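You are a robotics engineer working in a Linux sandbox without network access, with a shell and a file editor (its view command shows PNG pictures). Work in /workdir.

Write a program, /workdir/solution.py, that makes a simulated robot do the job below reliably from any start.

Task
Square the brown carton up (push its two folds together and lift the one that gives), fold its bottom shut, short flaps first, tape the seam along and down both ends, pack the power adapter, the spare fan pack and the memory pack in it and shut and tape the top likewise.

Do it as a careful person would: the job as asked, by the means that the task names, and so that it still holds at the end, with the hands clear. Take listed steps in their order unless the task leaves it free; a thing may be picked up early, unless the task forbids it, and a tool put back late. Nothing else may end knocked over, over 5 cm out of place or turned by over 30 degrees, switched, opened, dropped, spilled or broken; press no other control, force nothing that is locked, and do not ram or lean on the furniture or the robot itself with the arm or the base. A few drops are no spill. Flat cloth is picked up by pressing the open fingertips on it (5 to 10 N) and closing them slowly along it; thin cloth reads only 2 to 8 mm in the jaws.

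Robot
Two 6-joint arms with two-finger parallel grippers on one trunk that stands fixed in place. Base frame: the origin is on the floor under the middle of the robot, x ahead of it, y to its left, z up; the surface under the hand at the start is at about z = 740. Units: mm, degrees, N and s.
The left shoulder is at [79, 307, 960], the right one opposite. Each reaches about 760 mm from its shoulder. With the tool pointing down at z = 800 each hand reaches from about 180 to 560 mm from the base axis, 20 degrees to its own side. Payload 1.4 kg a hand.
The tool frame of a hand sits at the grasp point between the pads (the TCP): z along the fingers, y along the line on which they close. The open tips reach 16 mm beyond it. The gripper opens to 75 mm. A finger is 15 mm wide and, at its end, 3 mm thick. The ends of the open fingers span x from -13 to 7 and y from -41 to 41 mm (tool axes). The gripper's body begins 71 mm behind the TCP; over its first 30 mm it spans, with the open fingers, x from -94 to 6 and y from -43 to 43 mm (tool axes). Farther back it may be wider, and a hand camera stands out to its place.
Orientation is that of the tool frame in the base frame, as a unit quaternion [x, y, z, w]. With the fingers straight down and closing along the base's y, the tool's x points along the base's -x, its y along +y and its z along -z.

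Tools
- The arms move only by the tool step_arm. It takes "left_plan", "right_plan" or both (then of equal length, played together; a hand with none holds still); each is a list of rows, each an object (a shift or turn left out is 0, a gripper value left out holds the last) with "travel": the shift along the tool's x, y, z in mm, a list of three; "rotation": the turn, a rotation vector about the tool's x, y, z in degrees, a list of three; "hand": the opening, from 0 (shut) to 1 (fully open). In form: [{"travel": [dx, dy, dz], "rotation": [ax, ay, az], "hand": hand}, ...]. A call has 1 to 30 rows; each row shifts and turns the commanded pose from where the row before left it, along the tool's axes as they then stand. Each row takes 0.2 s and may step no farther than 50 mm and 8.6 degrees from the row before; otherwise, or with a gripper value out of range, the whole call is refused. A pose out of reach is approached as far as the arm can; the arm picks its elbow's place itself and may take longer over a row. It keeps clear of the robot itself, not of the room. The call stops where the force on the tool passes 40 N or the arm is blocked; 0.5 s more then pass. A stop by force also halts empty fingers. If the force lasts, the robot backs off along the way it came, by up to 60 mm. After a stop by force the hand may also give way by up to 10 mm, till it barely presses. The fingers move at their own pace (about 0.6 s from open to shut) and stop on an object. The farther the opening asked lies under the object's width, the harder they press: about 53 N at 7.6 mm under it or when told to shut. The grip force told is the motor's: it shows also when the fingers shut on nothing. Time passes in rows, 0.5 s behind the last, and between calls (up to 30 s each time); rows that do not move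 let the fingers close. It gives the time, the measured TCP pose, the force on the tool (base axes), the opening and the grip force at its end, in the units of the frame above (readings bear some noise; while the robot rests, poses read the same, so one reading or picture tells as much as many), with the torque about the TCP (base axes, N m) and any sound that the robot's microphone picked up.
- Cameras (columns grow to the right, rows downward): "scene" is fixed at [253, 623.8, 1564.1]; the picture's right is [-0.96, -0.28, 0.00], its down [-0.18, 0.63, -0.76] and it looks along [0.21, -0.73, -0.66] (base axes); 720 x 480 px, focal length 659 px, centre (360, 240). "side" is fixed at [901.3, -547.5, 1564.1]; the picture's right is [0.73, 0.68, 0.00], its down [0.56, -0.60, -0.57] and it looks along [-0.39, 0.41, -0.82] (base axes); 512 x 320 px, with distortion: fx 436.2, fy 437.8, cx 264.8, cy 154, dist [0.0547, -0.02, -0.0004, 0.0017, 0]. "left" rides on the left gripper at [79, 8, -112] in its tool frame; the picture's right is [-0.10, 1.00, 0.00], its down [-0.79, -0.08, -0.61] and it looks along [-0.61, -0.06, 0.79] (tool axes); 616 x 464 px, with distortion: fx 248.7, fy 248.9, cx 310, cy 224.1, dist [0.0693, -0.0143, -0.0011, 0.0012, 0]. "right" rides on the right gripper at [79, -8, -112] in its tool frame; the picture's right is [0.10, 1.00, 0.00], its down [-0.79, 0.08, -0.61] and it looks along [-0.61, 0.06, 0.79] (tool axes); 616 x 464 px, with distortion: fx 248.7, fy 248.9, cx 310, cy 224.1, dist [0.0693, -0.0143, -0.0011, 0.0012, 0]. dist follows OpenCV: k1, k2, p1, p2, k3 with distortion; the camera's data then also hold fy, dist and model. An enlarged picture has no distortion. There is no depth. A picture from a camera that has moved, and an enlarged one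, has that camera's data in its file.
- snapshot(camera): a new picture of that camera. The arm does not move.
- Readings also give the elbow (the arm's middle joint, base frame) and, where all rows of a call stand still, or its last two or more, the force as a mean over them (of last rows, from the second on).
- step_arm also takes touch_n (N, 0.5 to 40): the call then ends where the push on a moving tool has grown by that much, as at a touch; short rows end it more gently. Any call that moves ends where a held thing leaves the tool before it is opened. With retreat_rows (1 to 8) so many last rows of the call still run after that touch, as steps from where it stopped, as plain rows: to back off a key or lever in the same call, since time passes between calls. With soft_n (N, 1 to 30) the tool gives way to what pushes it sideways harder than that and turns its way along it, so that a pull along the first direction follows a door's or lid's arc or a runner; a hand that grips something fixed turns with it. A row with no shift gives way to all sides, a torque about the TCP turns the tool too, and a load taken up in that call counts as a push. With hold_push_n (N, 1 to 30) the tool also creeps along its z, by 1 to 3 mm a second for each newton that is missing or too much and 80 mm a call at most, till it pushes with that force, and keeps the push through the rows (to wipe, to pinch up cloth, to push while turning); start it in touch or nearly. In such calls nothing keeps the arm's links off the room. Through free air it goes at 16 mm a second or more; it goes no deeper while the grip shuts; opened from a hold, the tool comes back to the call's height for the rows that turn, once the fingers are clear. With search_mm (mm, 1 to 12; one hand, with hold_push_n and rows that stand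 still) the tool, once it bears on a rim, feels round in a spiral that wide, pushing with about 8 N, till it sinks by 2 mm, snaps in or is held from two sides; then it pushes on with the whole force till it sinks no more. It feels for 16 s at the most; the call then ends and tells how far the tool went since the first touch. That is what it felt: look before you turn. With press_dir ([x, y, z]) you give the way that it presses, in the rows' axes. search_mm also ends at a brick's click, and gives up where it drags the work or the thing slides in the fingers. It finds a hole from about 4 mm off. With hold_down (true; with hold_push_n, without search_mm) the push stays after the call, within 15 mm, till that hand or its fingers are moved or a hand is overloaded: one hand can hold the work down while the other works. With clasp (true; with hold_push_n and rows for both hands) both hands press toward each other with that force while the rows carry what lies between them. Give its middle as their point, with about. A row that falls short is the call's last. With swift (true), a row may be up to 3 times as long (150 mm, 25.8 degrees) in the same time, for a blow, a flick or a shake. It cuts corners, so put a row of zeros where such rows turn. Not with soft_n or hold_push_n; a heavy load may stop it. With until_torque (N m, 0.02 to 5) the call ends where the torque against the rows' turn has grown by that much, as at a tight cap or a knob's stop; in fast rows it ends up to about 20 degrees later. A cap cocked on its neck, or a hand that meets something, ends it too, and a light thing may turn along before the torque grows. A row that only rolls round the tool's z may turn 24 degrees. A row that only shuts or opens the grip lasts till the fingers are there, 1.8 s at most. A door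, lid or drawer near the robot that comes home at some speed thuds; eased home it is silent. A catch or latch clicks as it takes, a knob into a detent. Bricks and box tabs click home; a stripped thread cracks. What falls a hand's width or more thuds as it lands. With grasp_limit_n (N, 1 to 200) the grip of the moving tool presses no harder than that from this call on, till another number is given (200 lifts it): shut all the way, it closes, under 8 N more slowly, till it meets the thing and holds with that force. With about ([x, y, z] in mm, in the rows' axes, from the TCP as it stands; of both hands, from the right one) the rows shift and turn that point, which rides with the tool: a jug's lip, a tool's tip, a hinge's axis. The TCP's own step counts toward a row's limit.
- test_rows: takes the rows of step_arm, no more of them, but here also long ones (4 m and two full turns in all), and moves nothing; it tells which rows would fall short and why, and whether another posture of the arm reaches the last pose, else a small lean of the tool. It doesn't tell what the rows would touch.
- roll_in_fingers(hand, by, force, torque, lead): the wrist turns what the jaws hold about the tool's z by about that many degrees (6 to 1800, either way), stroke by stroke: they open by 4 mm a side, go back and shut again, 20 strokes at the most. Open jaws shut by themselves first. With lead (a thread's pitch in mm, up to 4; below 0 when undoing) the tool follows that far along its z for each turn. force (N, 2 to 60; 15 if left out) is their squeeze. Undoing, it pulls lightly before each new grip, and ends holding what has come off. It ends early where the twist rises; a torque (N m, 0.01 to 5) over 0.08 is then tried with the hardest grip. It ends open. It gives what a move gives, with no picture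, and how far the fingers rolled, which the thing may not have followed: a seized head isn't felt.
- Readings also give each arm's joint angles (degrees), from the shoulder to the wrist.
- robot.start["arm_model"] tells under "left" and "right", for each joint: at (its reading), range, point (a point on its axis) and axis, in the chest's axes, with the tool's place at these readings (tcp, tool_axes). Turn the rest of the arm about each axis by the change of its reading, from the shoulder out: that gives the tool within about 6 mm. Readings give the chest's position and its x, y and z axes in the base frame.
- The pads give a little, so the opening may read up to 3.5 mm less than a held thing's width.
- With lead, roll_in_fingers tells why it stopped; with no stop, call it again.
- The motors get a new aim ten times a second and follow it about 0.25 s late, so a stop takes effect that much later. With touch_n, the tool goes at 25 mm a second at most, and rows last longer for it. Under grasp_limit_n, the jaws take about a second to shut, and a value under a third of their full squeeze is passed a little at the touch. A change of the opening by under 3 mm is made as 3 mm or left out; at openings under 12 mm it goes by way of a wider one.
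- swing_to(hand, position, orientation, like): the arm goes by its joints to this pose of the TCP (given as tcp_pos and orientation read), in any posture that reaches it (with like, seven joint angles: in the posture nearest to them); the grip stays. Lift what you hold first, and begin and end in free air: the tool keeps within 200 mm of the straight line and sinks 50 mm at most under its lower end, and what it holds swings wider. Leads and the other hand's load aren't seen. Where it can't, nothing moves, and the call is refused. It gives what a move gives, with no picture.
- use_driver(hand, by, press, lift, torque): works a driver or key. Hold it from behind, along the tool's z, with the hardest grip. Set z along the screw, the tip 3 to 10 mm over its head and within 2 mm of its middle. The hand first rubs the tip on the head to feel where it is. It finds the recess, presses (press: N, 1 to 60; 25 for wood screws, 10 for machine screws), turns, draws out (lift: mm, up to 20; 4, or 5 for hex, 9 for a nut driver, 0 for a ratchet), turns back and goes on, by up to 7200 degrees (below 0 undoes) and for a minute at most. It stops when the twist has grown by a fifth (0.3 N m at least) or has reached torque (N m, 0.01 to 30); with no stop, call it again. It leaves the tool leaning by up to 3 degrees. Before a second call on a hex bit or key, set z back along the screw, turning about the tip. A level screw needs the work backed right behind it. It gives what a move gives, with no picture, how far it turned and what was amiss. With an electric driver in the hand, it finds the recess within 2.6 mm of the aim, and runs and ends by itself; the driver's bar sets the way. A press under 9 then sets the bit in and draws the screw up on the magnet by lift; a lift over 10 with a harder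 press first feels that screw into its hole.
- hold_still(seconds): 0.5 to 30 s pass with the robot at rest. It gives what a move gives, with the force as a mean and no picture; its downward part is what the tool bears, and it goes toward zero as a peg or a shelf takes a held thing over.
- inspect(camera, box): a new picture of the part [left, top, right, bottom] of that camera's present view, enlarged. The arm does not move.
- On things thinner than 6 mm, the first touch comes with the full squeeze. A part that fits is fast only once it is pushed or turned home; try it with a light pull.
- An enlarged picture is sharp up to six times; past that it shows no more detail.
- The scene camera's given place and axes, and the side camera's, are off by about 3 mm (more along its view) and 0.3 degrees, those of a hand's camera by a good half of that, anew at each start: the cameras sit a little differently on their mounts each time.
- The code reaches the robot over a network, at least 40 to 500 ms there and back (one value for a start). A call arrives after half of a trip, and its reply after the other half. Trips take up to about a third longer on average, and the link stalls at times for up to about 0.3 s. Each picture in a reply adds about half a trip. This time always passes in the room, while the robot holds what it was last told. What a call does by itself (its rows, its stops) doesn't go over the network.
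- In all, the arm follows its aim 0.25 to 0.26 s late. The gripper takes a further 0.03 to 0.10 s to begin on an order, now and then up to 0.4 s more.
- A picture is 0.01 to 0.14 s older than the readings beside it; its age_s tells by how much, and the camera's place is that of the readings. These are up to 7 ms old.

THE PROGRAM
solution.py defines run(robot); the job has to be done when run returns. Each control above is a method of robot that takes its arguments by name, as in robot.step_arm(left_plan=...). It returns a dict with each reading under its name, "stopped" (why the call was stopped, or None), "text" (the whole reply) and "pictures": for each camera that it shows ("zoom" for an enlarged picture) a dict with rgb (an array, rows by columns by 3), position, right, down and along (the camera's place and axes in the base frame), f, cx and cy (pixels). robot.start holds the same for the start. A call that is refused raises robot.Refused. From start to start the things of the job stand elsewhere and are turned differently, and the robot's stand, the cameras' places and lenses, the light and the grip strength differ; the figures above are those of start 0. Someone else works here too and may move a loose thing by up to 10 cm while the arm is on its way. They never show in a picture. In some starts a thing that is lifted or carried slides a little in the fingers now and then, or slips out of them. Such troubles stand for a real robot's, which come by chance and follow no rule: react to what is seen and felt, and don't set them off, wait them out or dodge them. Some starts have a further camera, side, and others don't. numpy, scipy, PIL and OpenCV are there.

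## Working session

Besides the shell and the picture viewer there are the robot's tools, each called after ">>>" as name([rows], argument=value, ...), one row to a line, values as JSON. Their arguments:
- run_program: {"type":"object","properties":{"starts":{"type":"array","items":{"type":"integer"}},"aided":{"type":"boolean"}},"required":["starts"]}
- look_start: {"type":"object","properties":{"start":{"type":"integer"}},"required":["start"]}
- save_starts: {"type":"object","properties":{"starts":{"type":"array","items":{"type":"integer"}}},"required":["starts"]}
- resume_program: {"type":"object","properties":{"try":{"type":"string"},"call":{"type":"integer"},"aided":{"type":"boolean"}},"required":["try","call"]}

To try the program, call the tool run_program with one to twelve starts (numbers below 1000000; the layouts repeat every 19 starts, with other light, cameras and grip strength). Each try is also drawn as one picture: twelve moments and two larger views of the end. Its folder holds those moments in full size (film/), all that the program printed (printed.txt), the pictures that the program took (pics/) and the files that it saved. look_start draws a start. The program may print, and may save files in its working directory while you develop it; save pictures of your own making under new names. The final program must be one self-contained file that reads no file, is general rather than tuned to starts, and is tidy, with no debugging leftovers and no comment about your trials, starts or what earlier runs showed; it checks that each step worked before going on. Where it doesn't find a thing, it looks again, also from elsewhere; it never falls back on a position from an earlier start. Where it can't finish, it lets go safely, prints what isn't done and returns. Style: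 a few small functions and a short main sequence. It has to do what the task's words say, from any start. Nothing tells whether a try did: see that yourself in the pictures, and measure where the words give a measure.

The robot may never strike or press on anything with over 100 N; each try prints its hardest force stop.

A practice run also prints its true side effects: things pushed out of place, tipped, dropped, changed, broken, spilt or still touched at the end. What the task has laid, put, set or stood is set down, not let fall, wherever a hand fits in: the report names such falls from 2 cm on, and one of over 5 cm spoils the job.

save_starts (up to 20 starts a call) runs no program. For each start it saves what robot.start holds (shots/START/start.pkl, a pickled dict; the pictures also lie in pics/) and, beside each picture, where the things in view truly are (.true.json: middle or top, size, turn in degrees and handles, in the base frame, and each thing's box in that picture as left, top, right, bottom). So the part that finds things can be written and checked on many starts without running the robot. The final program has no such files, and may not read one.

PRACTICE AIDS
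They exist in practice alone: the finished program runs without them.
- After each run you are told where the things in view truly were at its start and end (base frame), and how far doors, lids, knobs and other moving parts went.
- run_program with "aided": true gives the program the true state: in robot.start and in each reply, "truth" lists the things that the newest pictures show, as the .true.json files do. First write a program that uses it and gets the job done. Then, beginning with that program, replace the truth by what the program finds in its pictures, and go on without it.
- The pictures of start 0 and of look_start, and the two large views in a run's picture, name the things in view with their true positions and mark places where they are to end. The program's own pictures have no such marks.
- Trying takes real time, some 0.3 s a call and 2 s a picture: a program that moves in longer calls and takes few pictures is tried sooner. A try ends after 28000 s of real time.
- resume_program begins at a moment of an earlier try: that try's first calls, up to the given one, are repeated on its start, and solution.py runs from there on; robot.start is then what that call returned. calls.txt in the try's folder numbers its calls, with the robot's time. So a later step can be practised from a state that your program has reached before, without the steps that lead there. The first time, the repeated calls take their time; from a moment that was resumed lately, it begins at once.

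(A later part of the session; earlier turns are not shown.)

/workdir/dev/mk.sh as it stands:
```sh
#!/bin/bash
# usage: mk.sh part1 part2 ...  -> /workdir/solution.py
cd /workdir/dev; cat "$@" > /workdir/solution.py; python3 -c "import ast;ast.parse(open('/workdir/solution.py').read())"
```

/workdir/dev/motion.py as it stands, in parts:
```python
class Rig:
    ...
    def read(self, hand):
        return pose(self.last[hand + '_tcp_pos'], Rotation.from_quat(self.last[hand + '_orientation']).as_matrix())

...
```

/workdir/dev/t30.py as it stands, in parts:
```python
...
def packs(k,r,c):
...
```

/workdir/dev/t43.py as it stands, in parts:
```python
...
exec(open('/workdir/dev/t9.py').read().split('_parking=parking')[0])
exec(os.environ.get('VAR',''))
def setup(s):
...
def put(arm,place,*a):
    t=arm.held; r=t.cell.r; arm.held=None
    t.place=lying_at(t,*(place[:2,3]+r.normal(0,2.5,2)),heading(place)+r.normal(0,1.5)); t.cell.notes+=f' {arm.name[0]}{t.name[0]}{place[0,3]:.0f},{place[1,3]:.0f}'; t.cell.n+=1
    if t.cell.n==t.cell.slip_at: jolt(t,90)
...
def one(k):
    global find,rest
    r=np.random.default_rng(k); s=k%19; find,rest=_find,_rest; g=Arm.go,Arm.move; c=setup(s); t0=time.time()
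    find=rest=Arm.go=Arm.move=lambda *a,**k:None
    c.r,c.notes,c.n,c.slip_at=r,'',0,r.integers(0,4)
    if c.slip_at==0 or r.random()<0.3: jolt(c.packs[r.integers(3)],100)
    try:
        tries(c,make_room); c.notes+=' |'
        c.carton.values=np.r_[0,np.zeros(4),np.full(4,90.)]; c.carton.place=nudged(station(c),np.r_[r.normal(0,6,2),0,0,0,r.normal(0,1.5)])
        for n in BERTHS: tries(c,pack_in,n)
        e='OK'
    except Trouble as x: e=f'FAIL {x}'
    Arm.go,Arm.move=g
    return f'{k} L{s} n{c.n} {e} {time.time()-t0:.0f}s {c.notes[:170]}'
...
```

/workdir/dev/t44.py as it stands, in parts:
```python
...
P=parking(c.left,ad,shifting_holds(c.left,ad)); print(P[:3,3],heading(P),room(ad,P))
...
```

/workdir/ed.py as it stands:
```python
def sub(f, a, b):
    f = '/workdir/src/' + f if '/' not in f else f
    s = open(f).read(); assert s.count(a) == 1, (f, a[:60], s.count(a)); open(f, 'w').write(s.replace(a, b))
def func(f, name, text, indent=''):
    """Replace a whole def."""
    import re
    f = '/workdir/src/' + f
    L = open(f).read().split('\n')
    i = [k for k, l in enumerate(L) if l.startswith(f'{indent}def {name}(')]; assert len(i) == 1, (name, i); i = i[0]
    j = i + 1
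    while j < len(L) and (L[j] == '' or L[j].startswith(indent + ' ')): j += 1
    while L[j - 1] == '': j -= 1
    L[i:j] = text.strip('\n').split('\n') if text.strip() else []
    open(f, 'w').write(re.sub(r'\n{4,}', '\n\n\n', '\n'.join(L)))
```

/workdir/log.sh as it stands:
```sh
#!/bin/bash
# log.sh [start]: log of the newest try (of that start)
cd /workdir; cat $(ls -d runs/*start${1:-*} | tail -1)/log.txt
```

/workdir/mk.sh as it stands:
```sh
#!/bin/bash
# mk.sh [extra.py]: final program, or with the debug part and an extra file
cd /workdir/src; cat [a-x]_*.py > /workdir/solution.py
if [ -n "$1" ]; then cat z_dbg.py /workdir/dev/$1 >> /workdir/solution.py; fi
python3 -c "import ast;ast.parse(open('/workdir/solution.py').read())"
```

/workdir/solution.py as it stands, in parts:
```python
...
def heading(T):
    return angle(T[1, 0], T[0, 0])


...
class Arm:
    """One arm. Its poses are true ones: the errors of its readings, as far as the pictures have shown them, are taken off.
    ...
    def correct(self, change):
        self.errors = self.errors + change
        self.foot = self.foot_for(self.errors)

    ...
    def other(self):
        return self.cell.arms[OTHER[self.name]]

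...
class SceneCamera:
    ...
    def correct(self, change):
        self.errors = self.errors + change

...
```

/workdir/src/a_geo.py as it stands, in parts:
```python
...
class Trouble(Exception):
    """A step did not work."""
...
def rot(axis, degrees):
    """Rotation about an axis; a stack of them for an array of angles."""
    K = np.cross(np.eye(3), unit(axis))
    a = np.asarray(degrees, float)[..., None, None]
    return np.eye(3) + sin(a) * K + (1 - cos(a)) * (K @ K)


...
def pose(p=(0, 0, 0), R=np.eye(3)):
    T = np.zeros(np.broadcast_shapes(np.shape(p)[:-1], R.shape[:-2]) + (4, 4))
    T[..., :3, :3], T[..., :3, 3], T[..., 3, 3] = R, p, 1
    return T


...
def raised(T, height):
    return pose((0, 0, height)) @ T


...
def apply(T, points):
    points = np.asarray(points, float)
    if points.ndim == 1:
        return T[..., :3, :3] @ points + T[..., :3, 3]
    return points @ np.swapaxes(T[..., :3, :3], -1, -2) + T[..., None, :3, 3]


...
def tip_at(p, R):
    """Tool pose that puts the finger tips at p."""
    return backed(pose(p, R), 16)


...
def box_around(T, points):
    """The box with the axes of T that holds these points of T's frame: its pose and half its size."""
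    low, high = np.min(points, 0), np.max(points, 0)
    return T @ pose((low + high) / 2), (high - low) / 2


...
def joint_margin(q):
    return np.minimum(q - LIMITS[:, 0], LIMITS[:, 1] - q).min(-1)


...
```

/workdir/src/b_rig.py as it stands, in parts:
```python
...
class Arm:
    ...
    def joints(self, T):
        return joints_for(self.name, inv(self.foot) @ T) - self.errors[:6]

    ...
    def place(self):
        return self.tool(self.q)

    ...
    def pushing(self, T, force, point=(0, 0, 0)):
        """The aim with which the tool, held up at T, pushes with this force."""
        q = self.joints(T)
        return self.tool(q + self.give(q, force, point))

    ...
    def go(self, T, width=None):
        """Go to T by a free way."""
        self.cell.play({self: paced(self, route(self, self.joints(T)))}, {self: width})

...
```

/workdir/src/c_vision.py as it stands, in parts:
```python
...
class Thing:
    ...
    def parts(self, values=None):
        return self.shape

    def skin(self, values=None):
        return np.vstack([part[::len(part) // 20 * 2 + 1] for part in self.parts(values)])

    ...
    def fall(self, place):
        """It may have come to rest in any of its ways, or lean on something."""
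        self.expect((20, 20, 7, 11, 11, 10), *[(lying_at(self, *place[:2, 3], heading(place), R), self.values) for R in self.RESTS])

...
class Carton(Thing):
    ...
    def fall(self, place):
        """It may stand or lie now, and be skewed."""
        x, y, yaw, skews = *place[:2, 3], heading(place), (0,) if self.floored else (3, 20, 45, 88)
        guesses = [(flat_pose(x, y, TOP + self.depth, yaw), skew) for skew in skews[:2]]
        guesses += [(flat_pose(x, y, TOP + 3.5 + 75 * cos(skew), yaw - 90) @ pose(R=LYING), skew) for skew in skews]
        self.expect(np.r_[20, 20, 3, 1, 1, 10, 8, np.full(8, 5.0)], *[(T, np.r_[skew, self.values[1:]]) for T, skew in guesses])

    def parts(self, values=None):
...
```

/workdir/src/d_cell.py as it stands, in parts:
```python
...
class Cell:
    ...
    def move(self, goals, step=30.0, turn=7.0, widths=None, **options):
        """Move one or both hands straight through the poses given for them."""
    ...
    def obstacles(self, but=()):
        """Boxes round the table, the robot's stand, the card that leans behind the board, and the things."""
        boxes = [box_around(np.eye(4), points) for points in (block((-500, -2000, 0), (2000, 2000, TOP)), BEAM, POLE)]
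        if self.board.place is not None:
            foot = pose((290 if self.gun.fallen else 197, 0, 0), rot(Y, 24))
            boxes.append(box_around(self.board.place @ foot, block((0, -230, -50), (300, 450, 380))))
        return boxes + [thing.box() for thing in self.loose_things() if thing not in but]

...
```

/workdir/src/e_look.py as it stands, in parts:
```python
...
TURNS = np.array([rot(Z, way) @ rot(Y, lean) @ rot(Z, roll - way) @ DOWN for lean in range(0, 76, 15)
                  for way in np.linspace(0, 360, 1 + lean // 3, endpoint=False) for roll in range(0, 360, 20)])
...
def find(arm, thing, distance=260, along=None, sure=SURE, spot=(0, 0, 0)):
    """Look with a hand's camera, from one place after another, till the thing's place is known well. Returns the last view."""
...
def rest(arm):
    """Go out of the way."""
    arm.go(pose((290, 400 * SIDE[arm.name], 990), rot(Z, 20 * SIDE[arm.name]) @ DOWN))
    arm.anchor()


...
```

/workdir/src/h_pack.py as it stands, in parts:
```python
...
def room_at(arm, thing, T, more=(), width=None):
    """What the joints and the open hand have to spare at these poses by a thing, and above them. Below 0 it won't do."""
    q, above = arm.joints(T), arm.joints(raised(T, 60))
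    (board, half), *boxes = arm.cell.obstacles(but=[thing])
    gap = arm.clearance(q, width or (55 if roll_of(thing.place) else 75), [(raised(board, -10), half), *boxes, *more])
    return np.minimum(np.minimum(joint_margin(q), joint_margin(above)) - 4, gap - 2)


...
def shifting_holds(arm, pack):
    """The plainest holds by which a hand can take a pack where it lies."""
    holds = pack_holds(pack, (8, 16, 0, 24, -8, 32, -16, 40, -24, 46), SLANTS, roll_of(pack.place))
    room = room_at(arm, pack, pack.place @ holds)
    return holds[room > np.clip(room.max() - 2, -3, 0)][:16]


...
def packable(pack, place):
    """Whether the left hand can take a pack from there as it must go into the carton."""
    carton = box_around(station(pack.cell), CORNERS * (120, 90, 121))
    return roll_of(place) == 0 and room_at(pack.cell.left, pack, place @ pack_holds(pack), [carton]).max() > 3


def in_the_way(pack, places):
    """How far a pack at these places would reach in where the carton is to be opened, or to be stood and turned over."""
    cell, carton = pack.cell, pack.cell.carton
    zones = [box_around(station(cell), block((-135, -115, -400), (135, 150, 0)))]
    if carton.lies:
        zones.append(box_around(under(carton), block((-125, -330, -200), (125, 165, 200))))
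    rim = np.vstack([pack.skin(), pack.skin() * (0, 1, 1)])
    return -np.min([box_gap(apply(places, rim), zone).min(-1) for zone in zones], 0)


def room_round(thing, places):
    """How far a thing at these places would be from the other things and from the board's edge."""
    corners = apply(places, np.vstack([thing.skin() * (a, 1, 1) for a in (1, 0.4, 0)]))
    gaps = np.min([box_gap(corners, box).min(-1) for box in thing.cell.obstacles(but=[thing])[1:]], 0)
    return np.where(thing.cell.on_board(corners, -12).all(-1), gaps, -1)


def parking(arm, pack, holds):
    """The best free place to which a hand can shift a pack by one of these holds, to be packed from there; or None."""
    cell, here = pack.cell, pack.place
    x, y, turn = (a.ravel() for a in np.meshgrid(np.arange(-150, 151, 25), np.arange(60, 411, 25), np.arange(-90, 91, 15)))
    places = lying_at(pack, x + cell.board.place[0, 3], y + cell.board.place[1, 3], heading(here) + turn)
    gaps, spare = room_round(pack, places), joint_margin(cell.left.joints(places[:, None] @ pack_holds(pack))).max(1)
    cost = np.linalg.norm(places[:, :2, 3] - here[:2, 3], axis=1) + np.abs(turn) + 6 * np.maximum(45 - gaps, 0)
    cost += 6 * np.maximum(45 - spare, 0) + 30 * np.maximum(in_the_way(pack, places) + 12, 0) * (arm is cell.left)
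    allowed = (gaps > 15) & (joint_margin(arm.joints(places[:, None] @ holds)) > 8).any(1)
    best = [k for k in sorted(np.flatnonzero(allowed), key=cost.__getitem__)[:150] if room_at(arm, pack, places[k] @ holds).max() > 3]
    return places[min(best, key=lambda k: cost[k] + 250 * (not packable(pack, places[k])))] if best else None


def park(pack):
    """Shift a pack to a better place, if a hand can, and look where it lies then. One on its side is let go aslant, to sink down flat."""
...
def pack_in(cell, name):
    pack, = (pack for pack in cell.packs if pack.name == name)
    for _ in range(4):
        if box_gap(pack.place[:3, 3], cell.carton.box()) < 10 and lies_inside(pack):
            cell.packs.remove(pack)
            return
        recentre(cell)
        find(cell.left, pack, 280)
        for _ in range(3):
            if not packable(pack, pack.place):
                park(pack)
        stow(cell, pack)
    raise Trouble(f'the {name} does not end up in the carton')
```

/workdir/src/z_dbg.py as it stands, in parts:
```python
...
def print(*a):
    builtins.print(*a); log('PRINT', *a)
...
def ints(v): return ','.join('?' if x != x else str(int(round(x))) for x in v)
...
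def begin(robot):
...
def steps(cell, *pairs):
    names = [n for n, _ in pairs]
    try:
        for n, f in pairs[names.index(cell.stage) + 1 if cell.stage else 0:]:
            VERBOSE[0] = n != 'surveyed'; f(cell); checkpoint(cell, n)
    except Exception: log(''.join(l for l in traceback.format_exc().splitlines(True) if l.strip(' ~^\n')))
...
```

```bash
cd /workdir && cp -r src dev/src_bak_103 && cp solution.py dev/solution_103.py && python3 - <<'EOF'
exec(open('/workdir/ed.py').read())
sub('h_pack.py','''def in_the_way(pack, places):''','''def hemmed_in(pack, place):
    """How many of the packs could not be packed if this one lay there."""
    here, pack.place = pack.place, place
    count = sum(not packable(other, other.place) for other in pack.cell.packs)
    pack.place = here
    return count


def in_the_way(pack, places):''')
sub('h_pack.py','''250 * (not packable(pack, places[k])))]''','''250 * hemmed_in(pack, places[k]))]''')
sub('h_pack.py','''    """The best free place to which a hand can shift a pack by one of these holds, to be packed from there; or None."""''',
 '''    """The best free place to which a hand can shift a pack by one of these holds, so that all can be packed; or None."""''')
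sub('h_pack.py','''        for _ in range(3):
            if not packable(pack, pack.place):
                park(pack)
''','''        for shifted in [pack, pack, *cell.packs]:
            if not packable(pack, pack.place):
                park(shifted)
''')
EOF
cat >> dev/t44.py <<'EOF'
for p in (fan,mem):
    t0=time.time(); P=parking(c.left,p,shifting_holds(c.left,p)); print(p.name,P[:3,3],heading(P),hemmed_in(p,p.place),hemmed_in(p,P),time.time()-t0)
EOF
OMP_NUM_THREADS=1 python3 dev/t44.py | tail -5
python3 - <<'EOF'
s=open('/workdir/dev/t43.py').read()
s=s.replace("s=k%19;","s=k%19 if k<1000 else (9,16,9,6,0,16,9,14,3,5)[k%10];").replace("    c.r,c.notes,c.n","    if k>=1000: c.left.correct(r.normal(size=17)*np.array(Arm.SPREAD))\n    c.r,c.notes,c.n").replace("r.normal(0,2.5,2)","r.normal(0,3.5,2)")
s=s.replace("exec(os.environ.get('VAR',''))","if os.environ.get('OLD'): exec(open('/workdir/dev/src_bak_103/h_pack.py').read())\nexec(os.environ.get('VAR',''))")
open('/workdir/dev/t43.py','w').write(s)
EOF
(export OMP_NUM_THREADS=1; OLD=1 python3 dev/t43.py 1000 1150 > /tmp/t43old.txt 2>&1; python3 dev/t43.py 1000 1150 > /tmp/t43new.txt 2>&1; echo done)
```

```text
[633.1  75.4 763. ] 136.93607755411605 [   4.7 -192.2    4.7 -298. ]
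without fan pack [  10.3 -229.7   10.1 -302.6]
without memory pack [  -4.7 -229.7  -12.3 -302.6]
fan pack [483.1 150.4 761. ] 168.9641564183667 1 0 1.5352234840393066
memory pack [658.1 150.4 758. ] 153.6853230430184 1 1 0.7237439155578613
Still running in the background as job /tmp/bash_jobs.1000/af8fc8b9a5c2 (pid 22851).
```

```bash
cd /workdir; for f in old new; do echo "== $f $(wc -l < /tmp/t43$f.txt) fails $(grep -c FAIL /tmp/t43$f.txt) troubles $(grep -c ' T' /tmp/t43$f.txt) parks $(awk '{s+=substr($3,2)} END {print s}' /tmp/t43$f.txt)"; grep -E "FAIL| T|n[8-9] |n[0-9][0-9] |Error" /tmp/t43$f.txt | cut -c1-230; done
```

```text
== old 29 fails 0 troubles 0 parks 0
AttributeError: 'NoneType' object has no attribute 'inside'
AttributeError: 'NoneType' object has no attribute 'inside'
== new 150 fails 3 troubles 3 parks 504
1021 L16 n10 FAIL the fan pack lies where it cannot be gripped 23s  !p605,36 lf654,130 !f680,107 lp404,130 lm579,180 | IN lm579,180 T lm579,180 T lm579,180 T lm579,180 T lm579,180 T lm579,180 T lm579,180 T
1053 L6 n10 OK 18s  lf335,30 lp535,-20 !p474,-22 lm510,80 lp510,-20 lp510,-20 | lp510,-20 lp510,-20 lf335,30 lp510,-20 lm510,80 IN IN IN
1081 L16 n15 FAIL the power adapter lies where it cannot be gripped 34s  !p692,38 lf654,155 | lf654,155 lm504,155 T lf654,180 lm504,155 T lf629,180 lm479,155 T lf629,180 lm479,155 T lf654,180 lm479,155 T lf654,180 lm479,155 T lf65
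1096 L9 n15 FAIL the power adapter lies where it cannot be gripped 38s  !p709,-106 lf431,127 | lf406,127 lm656,127 T lf406,127 lm656,152 T lf406,127 lm656,152 T lf406,127 lm656,152 T lf406,127 lm656,152 T lf406,127 lm656,152 T lf4
```

```bash
cd /workdir; grep -l "return_gun\|right_gun" dev/t*.py dev/x*.py; head -3 dev/t2[0-9].py dev/t3[1-9].py | grep -E '"""|==>' | paste - - | cut -c1-170 | head -30; grep -h -B1 -A3 "tape gun slipped" runs/*/log.txt | grep -E "TROUBLE" | cut -c1-140 | sort | uniq -c | sort -rn | head -20
```

```text
dev/t14.py
dev/t25.py
dev/x2.py
dev/x3.py
dev/x3a.py
==> dev/t20.py <==	==> dev/t21.py <==
==> dev/t22.py <==	==> dev/t23.py <==
==> dev/t24.py <==	"""t24.py RUN first last: the saved looks for a fallen gun, each from scratch"""
==> dev/t25.py <==	"""t25.py: righting a fallen gun on the ideal robot, from random places"""
==> dev/t26.py <==	==> dev/t27.py <==
==> dev/t28.py <==	==> dev/t29.py <==
==> dev/t31.py <==	==> dev/t32.py <==
==> dev/t33.py <==	==> dev/t34.py <==
==> dev/t35.py <==	"""how well a look_over view tells the long flaps' state"""
==> dev/t36.py <==	"""axes for spreading both long flaps"""
==> dev/t37.py <==	==> dev/t38.py <==
"""standing or lying, on saved views of the floored open carton"""	==> dev/t39.py <==
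"""unevenness of the top of the half-shut carton"""	
     12 TROUBLE the tape gun slipped out of the right hand < lose_hold go approach hold_long_flaps tape
      7 TROUBLE the tape gun slipped out of the right hand < lose_hold send roll lay_tape
      6 TROUBLE the tape gun slipped out of the right hand < lose_hold go put_back tape doing
      2 TROUBLE the tape gun slipped out of the right hand < lose_hold take_gun tape
      2 TROUBLE the tape gun slipped out of the right hand < lose_hold send go approach hold_long_flaps tape
      2 TROUBLE the tape gun slipped out of the right hand < lose_hold roll lay_tape tape
      1 TROUBLE the tape gun slipped out of the right hand < lose_hold put shift_gun take_gun
      1 TROUBLE the tape gun slipped out of the right hand < lose_hold go put_back draw_back withdraw
```

```bash
cd /workdir; cat dev/t25.py; for f in $(grep -l "tape gun slipped" runs/*/log.txt); do echo "$(echo $f | cut -d/ -f2) $(grep CHECKPOINT $f | tail -1 | cut -d' ' -f2) $(grep -c 'tape gun slipped.*<' $f) $(grep -h 'TROUBLE' $f | grep -v slipped | cut -d'<' -f1 | sort | uniq -c | sort -rn | head -2 | tr -s ' ' | tr '\n' ';' | cut -c1-140)"; done
```

```text
"""t25.py: righting a fallen gun on the ideal robot, from random places"""
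import sys; args=sys.argv[1:]; sys.argv=['x']
exec(open('/workdir/dev/t9.py').read().split('_parking=parking')[0])
check_hold=lambda a:True
_put=put
def put(arm,place,width,away=raised):
    hold=arm.hold; _put(arm,place,width,away); t=np.degrees(np.arccos(min(place[2,2],1))); c=arm.cell
    c.notes+=f' [{"roll" if away is backed else "shift"} {t:.0f} y{heading(place):.0f} h{np.degrees(np.arctan2(hold[1,2],-hold[2,2])):.0f}]'
    c.next=lying_at(c.gun,*place[:2,3],heading(place),np.eye(3) if t<65 else Gun.RESTS[2] if t<120 else Gun.RESTS[1])
def one(k):
    r=np.random.default_rng(k); s=k%19; c=ideal_cell(s); c.notes=''; c.next=None
    survey(c); c.gun_home=c.gun.place; c.carton.values=np.r_[0,90,87,52,50,np.zeros(4)]; c.carton.place=station(c); c.packs=[]
    see=c.see
    def see2(view,thing,near=None,reach=0):
        if thing is c.gun and c.next is not None: thing.place,c.next=c.next,None
        return see(view,thing)
    c.see=see2
    a=r.choice([0,0,1,1,2,3,4])
    while True:
        P=lying_at(c.gun,c.board.place[0,3]+r.uniform(-120,240),r.uniform(-520,0),r.uniform(-180,180),Gun.RESTS[a])
        if box_gap(apply(P,c.gun.skin()),c.carton.box()).min()>5: break
    c.gun.place=P; c.gun.fallen=True; t0=time.time()
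    try: return_gun(c); e='OK'
    except Trouble as x: e=f'{x} {[f.name for f in traceback.extract_tb(x.__traceback__)[2:5]]}'
    h=apply(P,(-50,-18,0))
    return f'{k} a{a} handle {h[0]:.0f},{h[1]:.0f} y{heading(P):.0f}{c.notes} {e} {time.time()-t0:.0f}s'
if __name__=='__main__':
    import multiprocessing as mp
    with mp.Pool(2) as p:
        for r in p.imap(one,list(map(int,args)) if args else range(40)): print(r)
074_start8 shut 1  4 TROUBLE the tape gun is not found ;
077_start10 shut 1  4 TROUBLE the tape gun is not found ; 2 TROUBLE a move was stopped: out of reach ;
077_start13 shut 1  4 TROUBLE the tape gun is not found ;
082_start44 taped 3 
083_start54  1  13 TROUBLE the tape gun lies where it cannot be gripped ;
084_start44  4  6 TROUBLE the tape gun is not found ; 4 TROUBLE the tape gun lies where it cannot be gripped ;
085_start44  1  13 TROUBLE the tape gun is not found ;
086_start13 end 1 
086_start8 end 1 
089_start58 end 1  1 TROUBLE a move was stopped: stopped in row 1 (right hand): the force on the tool passed its limit at 40 N (the reading ;
089_start62 end 2 
089_start69 end 1  2 TROUBLE the fan pack is not found ;
090_start72 end 2 
090_start74 shut2 3  24 TROUBLE a move was stopped: out of reach ; 2 TROUBLE the tape does not hold ;
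090_start75 shut2 1  6 TROUBLE the tape gun lies where it cannot be gripped ;
091_start75 end 1 
092_start104 end 1 
101_start117 end 2 
101_start119 end 2 
101_start120 end 1 
102_start121 end 2  4 TROUBLE the power adapter does not lie still ;
```

```bash
cd /workdir; export OMP_NUM_THREADS=1; time timeout 570 python3 dev/t25.py $(seq 0 119) > /tmp/t25a.txt 2>&1; wc -l /tmp/t25a.txt; grep -v " OK " /tmp/t25a.txt | cut -c1-200
```

```text
120 /tmp/t25a.txt
1 a1 handle 724,-478 y162 the tape gun lies where it cannot be gripped ['right_gun', 'laying'] 0s
9 a1 handle 712,-94 y130 the tape gun lies where it cannot be gripped ['right_gun', 'laying'] 0s
19 a2 handle 767,-358 y-158 the tape gun lies where it cannot be gripped ['right_gun', 'laying'] 0s
28 a2 handle 807,-111 y-168 the tape gun lies where it cannot be gripped ['right_gun', 'laying'] 0s
32 a4 handle 677,-14 y168 the tape gun lies where it cannot be gripped ['right_gun', 'laying'] 0s
36 a1 handle 483,-248 y13 the tape gun lies where it cannot be gripped ['right_gun', 'laying'] 0s
38 a0 handle 761,-533 y121 the tape gun lies where it cannot be gripped ['right_gun', 'laying'] 0s
47 a0 handle 736,-233 y-143 the tape gun lies where it cannot be gripped ['right_gun', 'laying'] 0s
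52 a4 handle 540,5 y-37 the tape gun lies where it cannot be gripped ['right_gun', 'laying'] 1s
62 a1 handle 654,-61 y-76 the tape gun lies where it cannot be gripped ['right_gun', 'laying'] 0s
70 a2 handle 689,-364 y167 the tape gun lies where it cannot be gripped ['right_gun', 'laying'] 0s
73 a3 handle 591,-385 y175 the tape gun lies where it cannot be gripped ['right_gun', 'laying'] 0s
74 a0 handle 586,-62 y100 the tape gun lies where it cannot be gripped ['right_gun', 'laying'] 1s
82 a3 handle 645,-413 y173 the tape gun lies where it cannot be gripped ['right_gun', 'laying'] 0s
89 a4 handle 592,-100 y100 the tape gun lies where it cannot be gripped ['right_gun', 'laying'] 0s
96 a3 handle 691,0 y-96 the tape gun lies where it cannot be gripped ['right_gun', 'laying'] 0s
100 a3 handle 640,-357 y-165 the tape gun lies where it cannot be gripped ['right_gun', 'laying'] 0s
109 a1 handle 684,-78 y-61 the tape gun lies where it cannot be gripped ['right_gun', 'laying'] 0s
116 a0 handle 609,-20 y162 the tape gun lies where it cannot be gripped ['right_gun', 'laying'] 0s
real	3m1.569s
user	5m53.473s
sys	0m1.779s
```

```bash
cd /workdir && python3 - <<'EOF'
exec(open('/workdir/ed.py').read())
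sub('h_pack.py','''def parking(arm, pack, holds):''','''def drag(thing, goal):
    """Draw a thing that cannot be gripped some way toward a point, with the finger tips pressed on its top."""
    arms, middle = thing.cell.arms.values(), apply(thing.place, thing.parts()[0].mean(0))
    for arm in arms:
        rest(arm)
    shifts = pose(rot(Z, np.arange(0, 360, 15)) @ (70 * X))
    places, below = shifts @ thing.place, box_around(raised(thing.place, -15), thing.skin())
    shift = shifts[np.argmax(np.minimum(room_round(thing, places), 25) - np.linalg.norm(places[:, :2, 3] - goal, axis=1) / 2)]
    touches = tip_at((*middle[:2], apply(thing.place, thing.skin())[:, 2].max()), TURNS)
    ease = {arm: np.minimum(room_at(arm, thing, np.array([touches, shift @ touches]), [below], 1).min(0), 8) - 5 * TURNS[:, 2, 2] for arm in arms}
    arm = max(arms, key=lambda arm: ease[arm].max())
    if ease[arm].max() < 0:
        raise Trouble(f'the {thing.name} lies out of reach')
    T, force = touches[ease[arm].argmax()], (4 + 2 * thing.weight) * (shift[:3, 3] / 140 - Z)
    arm.go(raised(T, 50), 0)
    arm.move(T, arm.pushing(T, force * Z, (0, 0, 16)), arm.pushing(shift @ T, force, (0, 0, 16)), raised(shift @ T, 50), step=6)
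    thing.fall(shift @ thing.place)
    rest(arm)


def parking(arm, pack, holds):''')
EOF
cat > dev/x8.py <<'EOF'

def pull(c, thing, goal):
    before = thing.place
    drag(thing, goal)
    want = thing.place
    find(c.right if thing is c.gun else c.left, thing, 300)
    print(thing.name, 'from', ints(before[:2, 3]), round(heading(before)), 'meant', ints(want[:2, 3]), 'got', ints(thing.place[:3, 3]), round(heading(thing.place)))
def run(robot):
    steps(begin(robot), ('surveyed', survey), ('a', lambda c: pull(c, c.packs[1], (420, 130))), ('b', lambda c: pull(c, c.packs[2], (420, 130))),
          ('c', lambda c: pull(c, c.gun, (400, -600))), ('d', lambda c: pull(c, c.gun, (400, -600))))
EOF
./mk.sh x8.py
```

```text
(no output)
```

>>> run_program(starts=[9,16], aided=true)

```text
start 9: the program ran to its end; ended at 153 s after 67 calls; force stops 1, the hardest at 40 N; side effects: pk gun is still touched; picture: runs/104_start9/film.png
truly, at the start (base frame, mm): brown carton middle [526.0, -183.0, 750.0], turned -90.0 degrees; power adapter middle [690.0, -16.0, 763.0], turned -9.0 degrees; brown carton inside top [486.0, -183.0, 826.0], turned -90.0 degrees; spare fan pack middle [429.0, -16.0, 761.0], turned -115.0 degrees; memory pack middle [677.0, 125.0, 758.0], turned -95.0 degrees; brown carton left bottom flap middle [446.0, -148.0, 756.0], turned to 0.0 degrees (shut 90.0, open 0.0); brown carton front bottom flap middle [442.0, -183.0, 750.0], turned to 0.0 degrees (shut 90.0, open 0.0); brown carton back bottom flap middle [443.0, -333.0, 759.0], turned to 0.0 degrees (shut 90.0, open 0.0); brown carton left wall middle [526.0, -148.0, 756.0], turned to 2.0 degrees (shut 90.0, open 0.0); brown carton right bottom flap middle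 [447.0, -368.0, 752.0], turned to -0.0 degrees (shut 90.0, open 0.0); brown carton back wall middle [526.0, -333.0, 759.0], turned to 178.0 degrees (shut 90.0, open 0.0); grey work board middle [556.0, -258.0, 744.0], turned -90.0 degrees; brown carton right wall middle [526.0, -368.0, 752.0], turned to 2.0 degrees (shut 90.0, open 0.0); brown carton left top flap middle [606.0, -148.0, 756.0], turned to 0.0 degrees (shut 90.0, open 0.0); brown carton front top flap middle [610.0, -183.0, 750.0], turned to 0.0 degrees (shut 90.0, open 0.0); brown carton back top flap middle [610.0, -333.0, 759.0], turned to 0.0 degrees (shut 90.0, open 0.0)
truly, at the end (base frame, mm): brown carton middle [526.0, -183.0, 750.0], turned -90.0 degrees; power adapter middle [689.0, -15.0, 763.0], turned -9.0 degrees; brown carton inside top [486.0, -183.0, 826.0], turned -90.0 degrees; spare fan pack middle [429.0, -16.0, 761.0], turned -115.0 degrees; memory pack middle [606.0, 128.0, 758.0], turned -94.0 degrees; red tape gun middle [553.0, -567.0, 777.0], turned 6.0 degrees; brown carton right top flap middle [606.0, -368.0, 752.0], turned to -0.0 degrees (shut 90.0, open 0.0); brown carton right wall middle [526.0, -368.0, 752.0], turned to 2.0 degrees (shut 90.0, open 0.0); brown carton right bottom flap middle [446.0, -368.0, 752.0], turned to -0.0 degrees (shut 90.0, open 0.0); brown carton back top flap middle [610.0, -333.0, 759.0], turned to 0.0 degrees (shut 90.0, open 0.0); brown carton back wall middle [526.0, -333.0, 759.0], turned to 178.0 degrees (shut 90.0, open 0.0); brown carton back bottom flap middle [442.0, -333.0, 759.0], turned to 0.0 degrees (shut 90.0, open 0.0); grey work board middle [556.0, -258.0, 744.0], turned -90.0 degrees; brown carton front top flap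 middle [610.0, -183.0, 750.0], turned to 0.0 degrees (shut 90.0, open 0.0); brown carton front bottom flap middle [442.0, -183.0, 750.0], turned to 0.0 degrees (shut 90.0, open 0.0); rumpled work t-shirt middle [992.0, -557.0, 784.0], its own corners (two of the hem, then the upper outer ends) [[898.0, -565.0, 743.0], [1002.0, -539.0, 742.0], [911.0, -686.0, 752.0], [923.0, -498.0, 741.0]], the middle of its top edge [1102.0, -589.0, 745.0], 12% lying open
truly, parts that move: brown carton left bottom flap turns from 90 (shut) to 0 (open) degrees: 0 at the start, 0 to 0 on the way, 0 at the end; brown carton front bottom flap turns from 90 (shut) to 0 (open) degrees: 0 at the start, 0 to 0 on the way, 0 at the end; brown carton back bottom flap turns from 90 (shut) to 0 (open) degrees: 0 at the start, 0 to 0 on the way, 0 at the end; brown carton left wall turns from 90 (shut) to 0 (open) degrees: 2 at the start, 2 to 2 on the way, 2 at the end; brown carton right bottom flap turns from 90 (shut) to 0 (open) degrees: -0 at the start, -0 to -0 on the way, -0 at the end; brown carton back wall turns from 90 (shut) to 0 (open) degrees: 178 at the start, 178 to 178 on the way, 178 at the end; brown carton right wall turns from 90 (shut) to 0 (open) degrees: 2 at the start, 2 to 2 on the way, 2 at the end; brown carton left top flap turns from 90 (shut) to 0 (open) degrees: 0 at the start, 0 to 0 on the way, 0 at the end
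power adapter from 694,-16 80 meant 633,19 got 693,-19,758 81
memory pack from 681,127 -5 meant 611,127 got 606,126,759 -4

start 16: the program ran to its end; ended at 156 s after 66 calls; force stops 1, the hardest at 40 N; side effects: pk gun is still touched; picture: runs/104_start16/film.png
truly, at the start (base frame, mm): brown carton middle [529.0, -128.0, 750.0], turned -95.0 degrees; power adapter middle [643.0, 33.0, 763.0], turned -86.0 degrees; brown carton inside top [490.0, -125.0, 826.0], turned -95.0 degrees; spare fan pack middle [667.0, 137.0, 761.0], turned 150.0 degrees; memory pack middle [549.0, 171.0, 758.0], turned -50.0 degrees; brown carton back bottom flap middle [432.0, -270.0, 759.0], turned to 0.0 degrees (shut 90.0, open 0.0); brown carton front bottom flap middle [445.0, -121.0, 750.0], turned to 0.0 degrees (shut 90.0, open 0.0); brown carton right bottom flap middle [432.0, -305.0, 752.0], turned to -0.0 degrees (shut 90.0, open 0.0); brown carton left bottom flap middle [453.0, -86.0, 756.0], turned to 0.0 degrees (shut 90.0, open 0.0); brown carton back wall middle [515.0, -278.0, 759.0], turned to 178.0 degrees (shut 90.0, open 0.0); brown carton right wall middle [512.0, -313.0, 752.0], turned to 2.0 degrees (shut 90.0, open 0.0); brown carton left wall middle [532.0, -93.0, 756.0], turned to 2.0 degrees (shut 90.0, open 0.0); grey work board middle [554.0, -230.0, 744.0], turned -89.0 degrees; brown carton back top flap middle [599.0, -285.0, 759.0], turned to 0.0 degrees (shut 90.0, open 0.0); brown carton right top flap middle [592.0, -320.0, 752.0], turned to -0.0 degrees (shut 90.0, open 0.0); brown carton front top flap middle [612.0, -136.0, 750.0], turned to 0.0 degrees (shut 90.0, open 0.0)
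truly, at the end (base frame, mm): brown carton middle [529.0, -128.0, 750.0], turned -95.0 degrees; power adapter middle [636.0, 36.0, 763.0], turned -85.0 degrees; brown carton inside top [490.0, -125.0, 826.0], turned -95.0 degrees; spare fan pack middle [667.0, 137.0, 761.0], turned 150.0 degrees; memory pack middle [480.0, 157.0, 758.0], turned -48.0 degrees; red tape gun middle [554.0, -539.0, 777.0], turned 7.0 degrees; brown carton right top flap middle [592.0, -320.0, 752.0], turned to -0.0 degrees (shut 90.0, open 0.0); brown carton right wall middle [512.0, -313.0, 752.0], turned to 2.0 degrees (shut 90.0, open 0.0); brown carton back top flap middle [599.0, -285.0, 759.0], turned to 0.0 degrees (shut 90.0, open 0.0); brown carton back wall middle [515.0, -278.0, 759.0], turned to 178.0 degrees (shut 90.0, open 0.0); brown carton right bottom flap middle [432.0, -305.0, 752.0], turned to -0.0 degrees (shut 90.0, open 0.0); brown carton back bottom flap middle [432.0, -270.0, 759.0], turned to 0.0 degrees (shut 90.0, open 0.0); grey work board middle [554.0, -230.0, 744.0], turned -89.0 degrees; folded work t-shirt middle [794.0, -889.0, 769.0], turned -89.0 degrees; folded work t-shirt middle [811.0, -884.0, 749.0], turned -91.0 degrees; brown carton front top flap middle [612.0, -136.0, 750.0], turned to 0.0 degrees (shut 90.0, open 0.0)
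truly, parts that move: brown carton back bottom flap turns from 90 (shut) to 0 (open) degrees: 0 at the start, 0 to 0 on the way, 0 at the end; brown carton front bottom flap turns from 90 (shut) to 0 (open) degrees: 0 at the start, 0 to 0 on the way, 0 at the end; brown carton right bottom flap turns from 90 (shut) to 0 (open) degrees: -0 at the start, -0 to -0 on the way, -0 at the end; brown carton left bottom flap turns from 90 (shut) to 0 (open) degrees: 0 at the start, 0 to 0 on the way, 0 at the end; brown carton back wall turns from 90 (shut) to 0 (open) degrees: 178 at the start, 178 to 178 on the way, 178 at the end; brown carton right wall turns from 90 (shut) to 0 (open) degrees: 2 at the start, 2 to 2 on the way, 2 at the end; brown carton left wall turns from 90 (shut) to 0 (open) degrees: 2 at the start, 2 to 2 on the way, 2 at the end; brown carton back top flap turns from 90 (shut) to 0 (open) degrees: 0 at the start, 0 to 0 on the way, 0 at the end
power adapter from 642,34 4 meant 574,52 got 637,34,761 4
memory pack from 549,173 40 meant 481,155 got 480,155,759 42
```

```bash
cd /workdir && for s in 9 16; do ./log.sh $s | sed -n '/CHECKPOINT surveyed/,$p' | cut -c1-260; done
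```

```text
CHECKPOINT surveyed 35 t 59.3
[42] l 277,-67,-105 F0,0,-2 | 526,-258,753 y90 t0 88,0,0,0,0
see30 left power adapter 0.99/86 d4.0 err 5,-4,-3 1.1
see31 left power adapter 0.99/82 d2.1 err 4,-4,-5 0.3
PRINT power adapter from 694,-16 80 meant 633,19 got 693,-19,758 81
CHECKPOINT a 49 t 98.8
MOVED memory pack 677,125,758 -> 606,128,758 in move call 54 56
[56] l 387,-59,-82 F1,2,-1 | 526,-258,753 y90 t0 88,0,0,0,0
see32 left memory pack 0.84/64 d2.3 err 0,-2,1 -0.3
PRINT memory pack from 681,127 -5 meant 611,127 got 606,126,759 -4
CHECKPOINT b 60 t 132.4
      [67] stopped in row 15 (right hand): the force on the tool passed its limit at 40 N (the readings are from after the stop); the commanded pose is now the measured one
TROUBLE a move was stopped: stopped in row 15 (right hand): the force on the tool passed its limit at 40 N (the readin < drag pull steps
[67] r -323,-54,-49 F-1,-3,-3 | 526,-258,753 y90 t0 88,?,0,0,0
Traceback (most recent call last):
  File "solution.py", line 2055, in steps
    VERBOSE[0] = n != 'surveyed'; f(cell); checkpoint(cell, n)
  File "solution.py", line 2126, in <lambda>
    ('c', lambda c: pull(c, c.gun, (400, -600))), ('d', lambda c: pull(c, c.gun, (400, -600))))
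  File "solution.py", line 2120, in pull
    drag(thing, goal)
  File "solution.py", line 1616, in drag
    arm.move(T, arm.pushing(T, force * Z, (0, 0, 16)), arm.pushing(shift @ T, force, (0, 0, 16)), raised(shift @ T, 50), step=6)
  File "solution.py", line 314, in move
    self.cell.move({self: poses}, widths={self: width}, **options)
  File "solution.py", line 892, in move
    self.play({arm: arm.joints(np.array(path[1:])) for arm, path in paths.items()}, widths or {}, **options)
  File "solution.py", line 2084, in play
    return _play(self, paths, widths, **options)
  File "solution.py", line 881, in play
    raise Trouble(f'a move was stopped: {stop}')
<run_path>.Trouble: a move was stopped: stopped in row 15 (right hand): the force on the tool passed its limit at 40 N (the readings are from after the stop); the commanded pose is now the measured one

CHECKPOINT surveyed 34 t 61.6
[41] l 258,-71,-28 F-2,1,-1 | 522,-203,753 y85 t0 88,0,0,0,0
see38 left power adapter 0.81/62 d4.5 err 0,-2,-1 -1.3
see39 left power adapter 0.75/63 d2.5 err 1,-2,-2 -1.1
PRINT power adapter from 642,34 4 meant 574,52 got 637,34,761 4
CHECKPOINT a 48 t 100.3
MOVED memory pack 549,171,758 -> 480,157,758 in move call 53 55
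[55] l 352,-60,75 F0,0,1 | 522,-203,753 y85 t0 88,0,0,0,0
see40 left memory pack 1.00/78 d1.5 err 0,-2,1 0.3
PRINT memory pack from 549,173 40 meant 481,155 got 480,155,759 42
CHECKPOINT b 59 t 134.4
      [66] stopped in row 14 (right hand): the force on the tool passed its limit at 40 N (the readings are from after the stop); the commanded pose is now the measured one
TROUBLE a move was stopped: stopped in row 14 (right hand): the force on the tool passed its limit at 40 N (the readin < drag pull steps
[66] r -350,-55,-85 F-1,0,-1 | 522,-203,753 y85 t0 88,?,0,?,0
Traceback (most recent call last):
  File "solution.py", line 2055, in steps
    VERBOSE[0] = n != 'surveyed'; f(cell); checkpoint(cell, n)
  File "solution.py", line 2126, in <lambda>
    ('c', lambda c: pull(c, c.gun, (400, -600))), ('d', lambda c: pull(c, c.gun, (400, -600))))
  File "solution.py", line 2120, in pull
    drag(thing, goal)
  File "solution.py", line 1616, in drag
    arm.move(T, arm.pushing(T, force * Z, (0, 0, 16)), arm.pushing(shift @ T, force, (0, 0, 16)), raised(shift @ T, 50), step=6)
  File "solution.py", line 314, in move
    self.cell.move({self: poses}, widths={self: width}, **options)
  File "solution.py", line 892, in move
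    self.play({arm: arm.joints(np.array(path[1:])) for arm, path in paths.items()}, widths or {}, **options)
  File "solution.py", line 2084, in play
    return _play(self, paths, widths, **options)
  File "solution.py", line 881, in play
    raise Trouble(f'a move was stopped: {stop}')
<run_path>.Trouble: a move was stopped: stopped in row 14 (right hand): the force on the tool passed its limit at 40 N (the readings are from after the stop); the commanded pose is now the measured one
```

View /workdir/runs/104_start9/film.png

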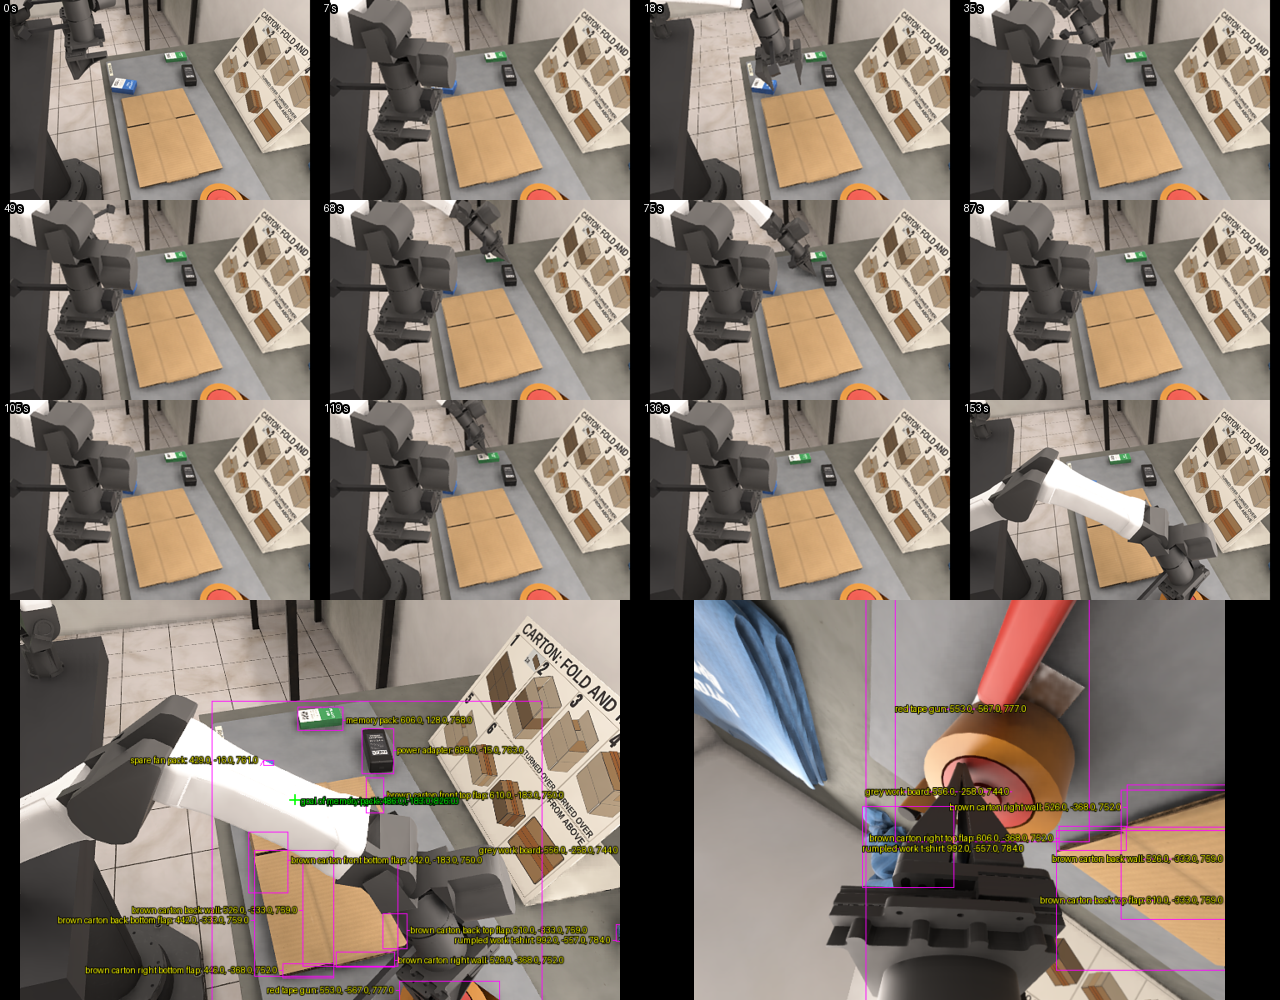

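```bash
cd /workdir && python3 - <<'EOF'
exec(open('/workdir/ed.py').read())
func('h_pack.py','drag','''
def shove(thing, goal):
    """Push a thing that cannot be gripped with the finger tips, as nearly toward a point as room and reach allow."""
    cell, corners, ways = thing.cell, apply(thing.place, thing.parts()[0]), rot(Z, np.arange(0, 360, 20)) @ X
    places, boxes = pose(60 * ways) @ thing.place, [box_around(thing.place, part) for part in thing.parts()] + cell.obstacles()[:1]
    cost = np.linalg.norm(places[:, :2, 3] - goal, axis=1) - 2 * np.minimum(room_round(thing, places), 25)
    for arm in cell.arms.values():
        rest(arm)
    for way, arm in itertools.product(ways[cost.argsort()[:10]], cell.arms.values()):
        shift, middle = pose(80 * way), corners.mean(0)
        T = tip_at(middle + way * (min((corners - middle) @ way) - 20), TURNS)
        T = T[joint_margin(arm.joints(T)) > 6]
        room = np.minimum(room_at(arm, thing, T, boxes, 1), room_at(arm, thing, shift @ T, width=1)) if len(T) else [0]
        if max(room) > 2:
            T = T[np.argmax(np.minimum(room, 6) - 2 * T[:, 2, 2])]
            arm.go(raised(T, 70), 0)
            arm.move(T, shift @ T, pose(65 * way + 10 * Z) @ T, pose(65 * way + 70 * Z) @ T, step=8)
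            thing.fall(pose(60 * way) @ thing.place)
            rest(arm)
            return
    raise Trouble(f'the {thing.name} lies out of reach')
''')
EOF
sed -i 's/drag(thing/shove(thing/' dev/x8.py; ./mk.sh x8.py; grep CHECKPOINT runs/104_*/log.txt
```

```text
runs/104_start16/log.txt:CHECKPOINT surveyed 34 t 61.6
runs/104_start16/log.txt:CHECKPOINT a 48 t 100.3
runs/104_start16/log.txt:CHECKPOINT b 59 t 134.4
runs/104_start9/log.txt:CHECKPOINT surveyed 35 t 59.3
runs/104_start9/log.txt:CHECKPOINT a 49 t 98.8
runs/104_start9/log.txt:CHECKPOINT b 60 t 132.4
```

>>> resume_program(try="104_start9", call=35, aided=true)

```text
start 9: the program ran to its end; ended at 164 s after 41 calls; force stops 0; side effects: none; picture: runs/105_start9/film.png
truly, at the start (base frame, mm): brown carton middle [526.0, -183.0, 750.0], turned -90.0 degrees; power adapter middle [690.0, -16.0, 763.0], turned -9.0 degrees; brown carton inside top [486.0, -183.0, 826.0], turned -90.0 degrees; spare fan pack middle [429.0, -16.0, 761.0], turned -115.0 degrees; memory pack middle [677.0, 125.0, 758.0], turned -95.0 degrees; brown carton left bottom flap middle [446.0, -148.0, 756.0], turned to 0.0 degrees (shut 90.0, open 0.0); brown carton front bottom flap middle [442.0, -183.0, 750.0], turned to 0.0 degrees (shut 90.0, open 0.0); brown carton back bottom flap middle [443.0, -333.0, 759.0], turned to 0.0 degrees (shut 90.0, open 0.0); brown carton left wall middle [526.0, -148.0, 756.0], turned to 2.0 degrees (shut 90.0, open 0.0); brown carton right bottom flap middle [447.0, -368.0, 752.0], turned to -0.0 degrees (shut 90.0, open 0.0); brown carton back wall middle [526.0, -333.0, 759.0], turned to 178.0 degrees (shut 90.0, open 0.0); grey work board middle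 [556.0, -258.0, 744.0], turned -90.0 degrees; brown carton right wall middle [526.0, -368.0, 752.0], turned to 2.0 degrees (shut 90.0, open 0.0); brown carton left top flap middle [606.0, -148.0, 756.0], turned to 0.0 degrees (shut 90.0, open 0.0); brown carton front top flap middle [610.0, -183.0, 750.0], turned to 0.0 degrees (shut 90.0, open 0.0); brown carton back top flap middle [610.0, -333.0, 759.0], turned to 0.0 degrees (shut 90.0, open 0.0)
truly, at the end (base frame, mm): brown carton middle [526.0, -183.0, 750.0], turned -90.0 degrees; power adapter middle [668.0, 20.0, 763.0], turned -28.0 degrees; brown carton inside top [486.0, -183.0, 826.0], turned -90.0 degrees; spare fan pack middle [429.0, -16.0, 761.0], turned -115.0 degrees; memory pack middle [610.0, 148.0, 758.0], turned -95.0 degrees; red tape gun middle [533.0, -633.0, 777.0], turned 0.0 degrees; brown carton right wall middle [526.0, -368.0, 752.0], turned to 2.0 degrees (shut 90.0, open 0.0); brown carton right bottom flap middle [447.0, -368.0, 752.0], turned to -0.0 degrees (shut 90.0, open 0.0); brown carton right top flap middle [606.0, -368.0, 752.0], turned to -0.0 degrees (shut 90.0, open 0.0); brown carton back wall middle [526.0, -333.0, 759.0], turned to 178.0 degrees (shut 90.0, open 0.0); brown carton back bottom flap middle [443.0, -333.0, 759.0], turned to 0.0 degrees (shut 90.0, open 0.0); brown carton back top flap middle [610.0, -333.0, 759.0], turned to 0.0 degrees (shut 90.0, open 0.0); grey work board middle [556.0, -258.0, 744.0], turned -90.0 degrees
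truly, parts that move: brown carton left bottom flap turns from 90 (shut) to 0 (open) degrees: 0 at the start, 0 to 0 on the way, 0 at the end; brown carton front bottom flap turns from 90 (shut) to 0 (open) degrees: 0 at the start, 0 to 0 on the way, 0 at the end; brown carton back bottom flap turns from 90 (shut) to 0 (open) degrees: 0 at the start, 0 to 0 on the way, 0 at the end; brown carton left wall turns from 90 (shut) to 0 (open) degrees: 2 at the start, 2 to 2 on the way, 2 at the end; brown carton right bottom flap turns from 90 (shut) to 0 (open) degrees: -0 at the start, -0 to -0 on the way, -0 at the end; brown carton back wall turns from 90 (shut) to 0 (open) degrees: 178 at the start, 178 to 178 on the way, 178 at the end; brown carton right wall turns from 90 (shut) to 0 (open) degrees: 2 at the start, 2 to 2 on the way, 2 at the end; brown carton left top flap turns from 90 (shut) to 0 (open) degrees: 0 at the start, 0 to 0 on the way, 0 at the end
power adapter from 694,-16 80 meant 648,23 got 671,18,761 64
memory pack from 680,127 -4 meant 624,148 got 616,143,754 -6
tape gun from 554,-566 6 meant 543,-626 got 553,-596,778 1
tape gun from 553,-596 1 meant 523,-648 got 532,-635,778 0
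```

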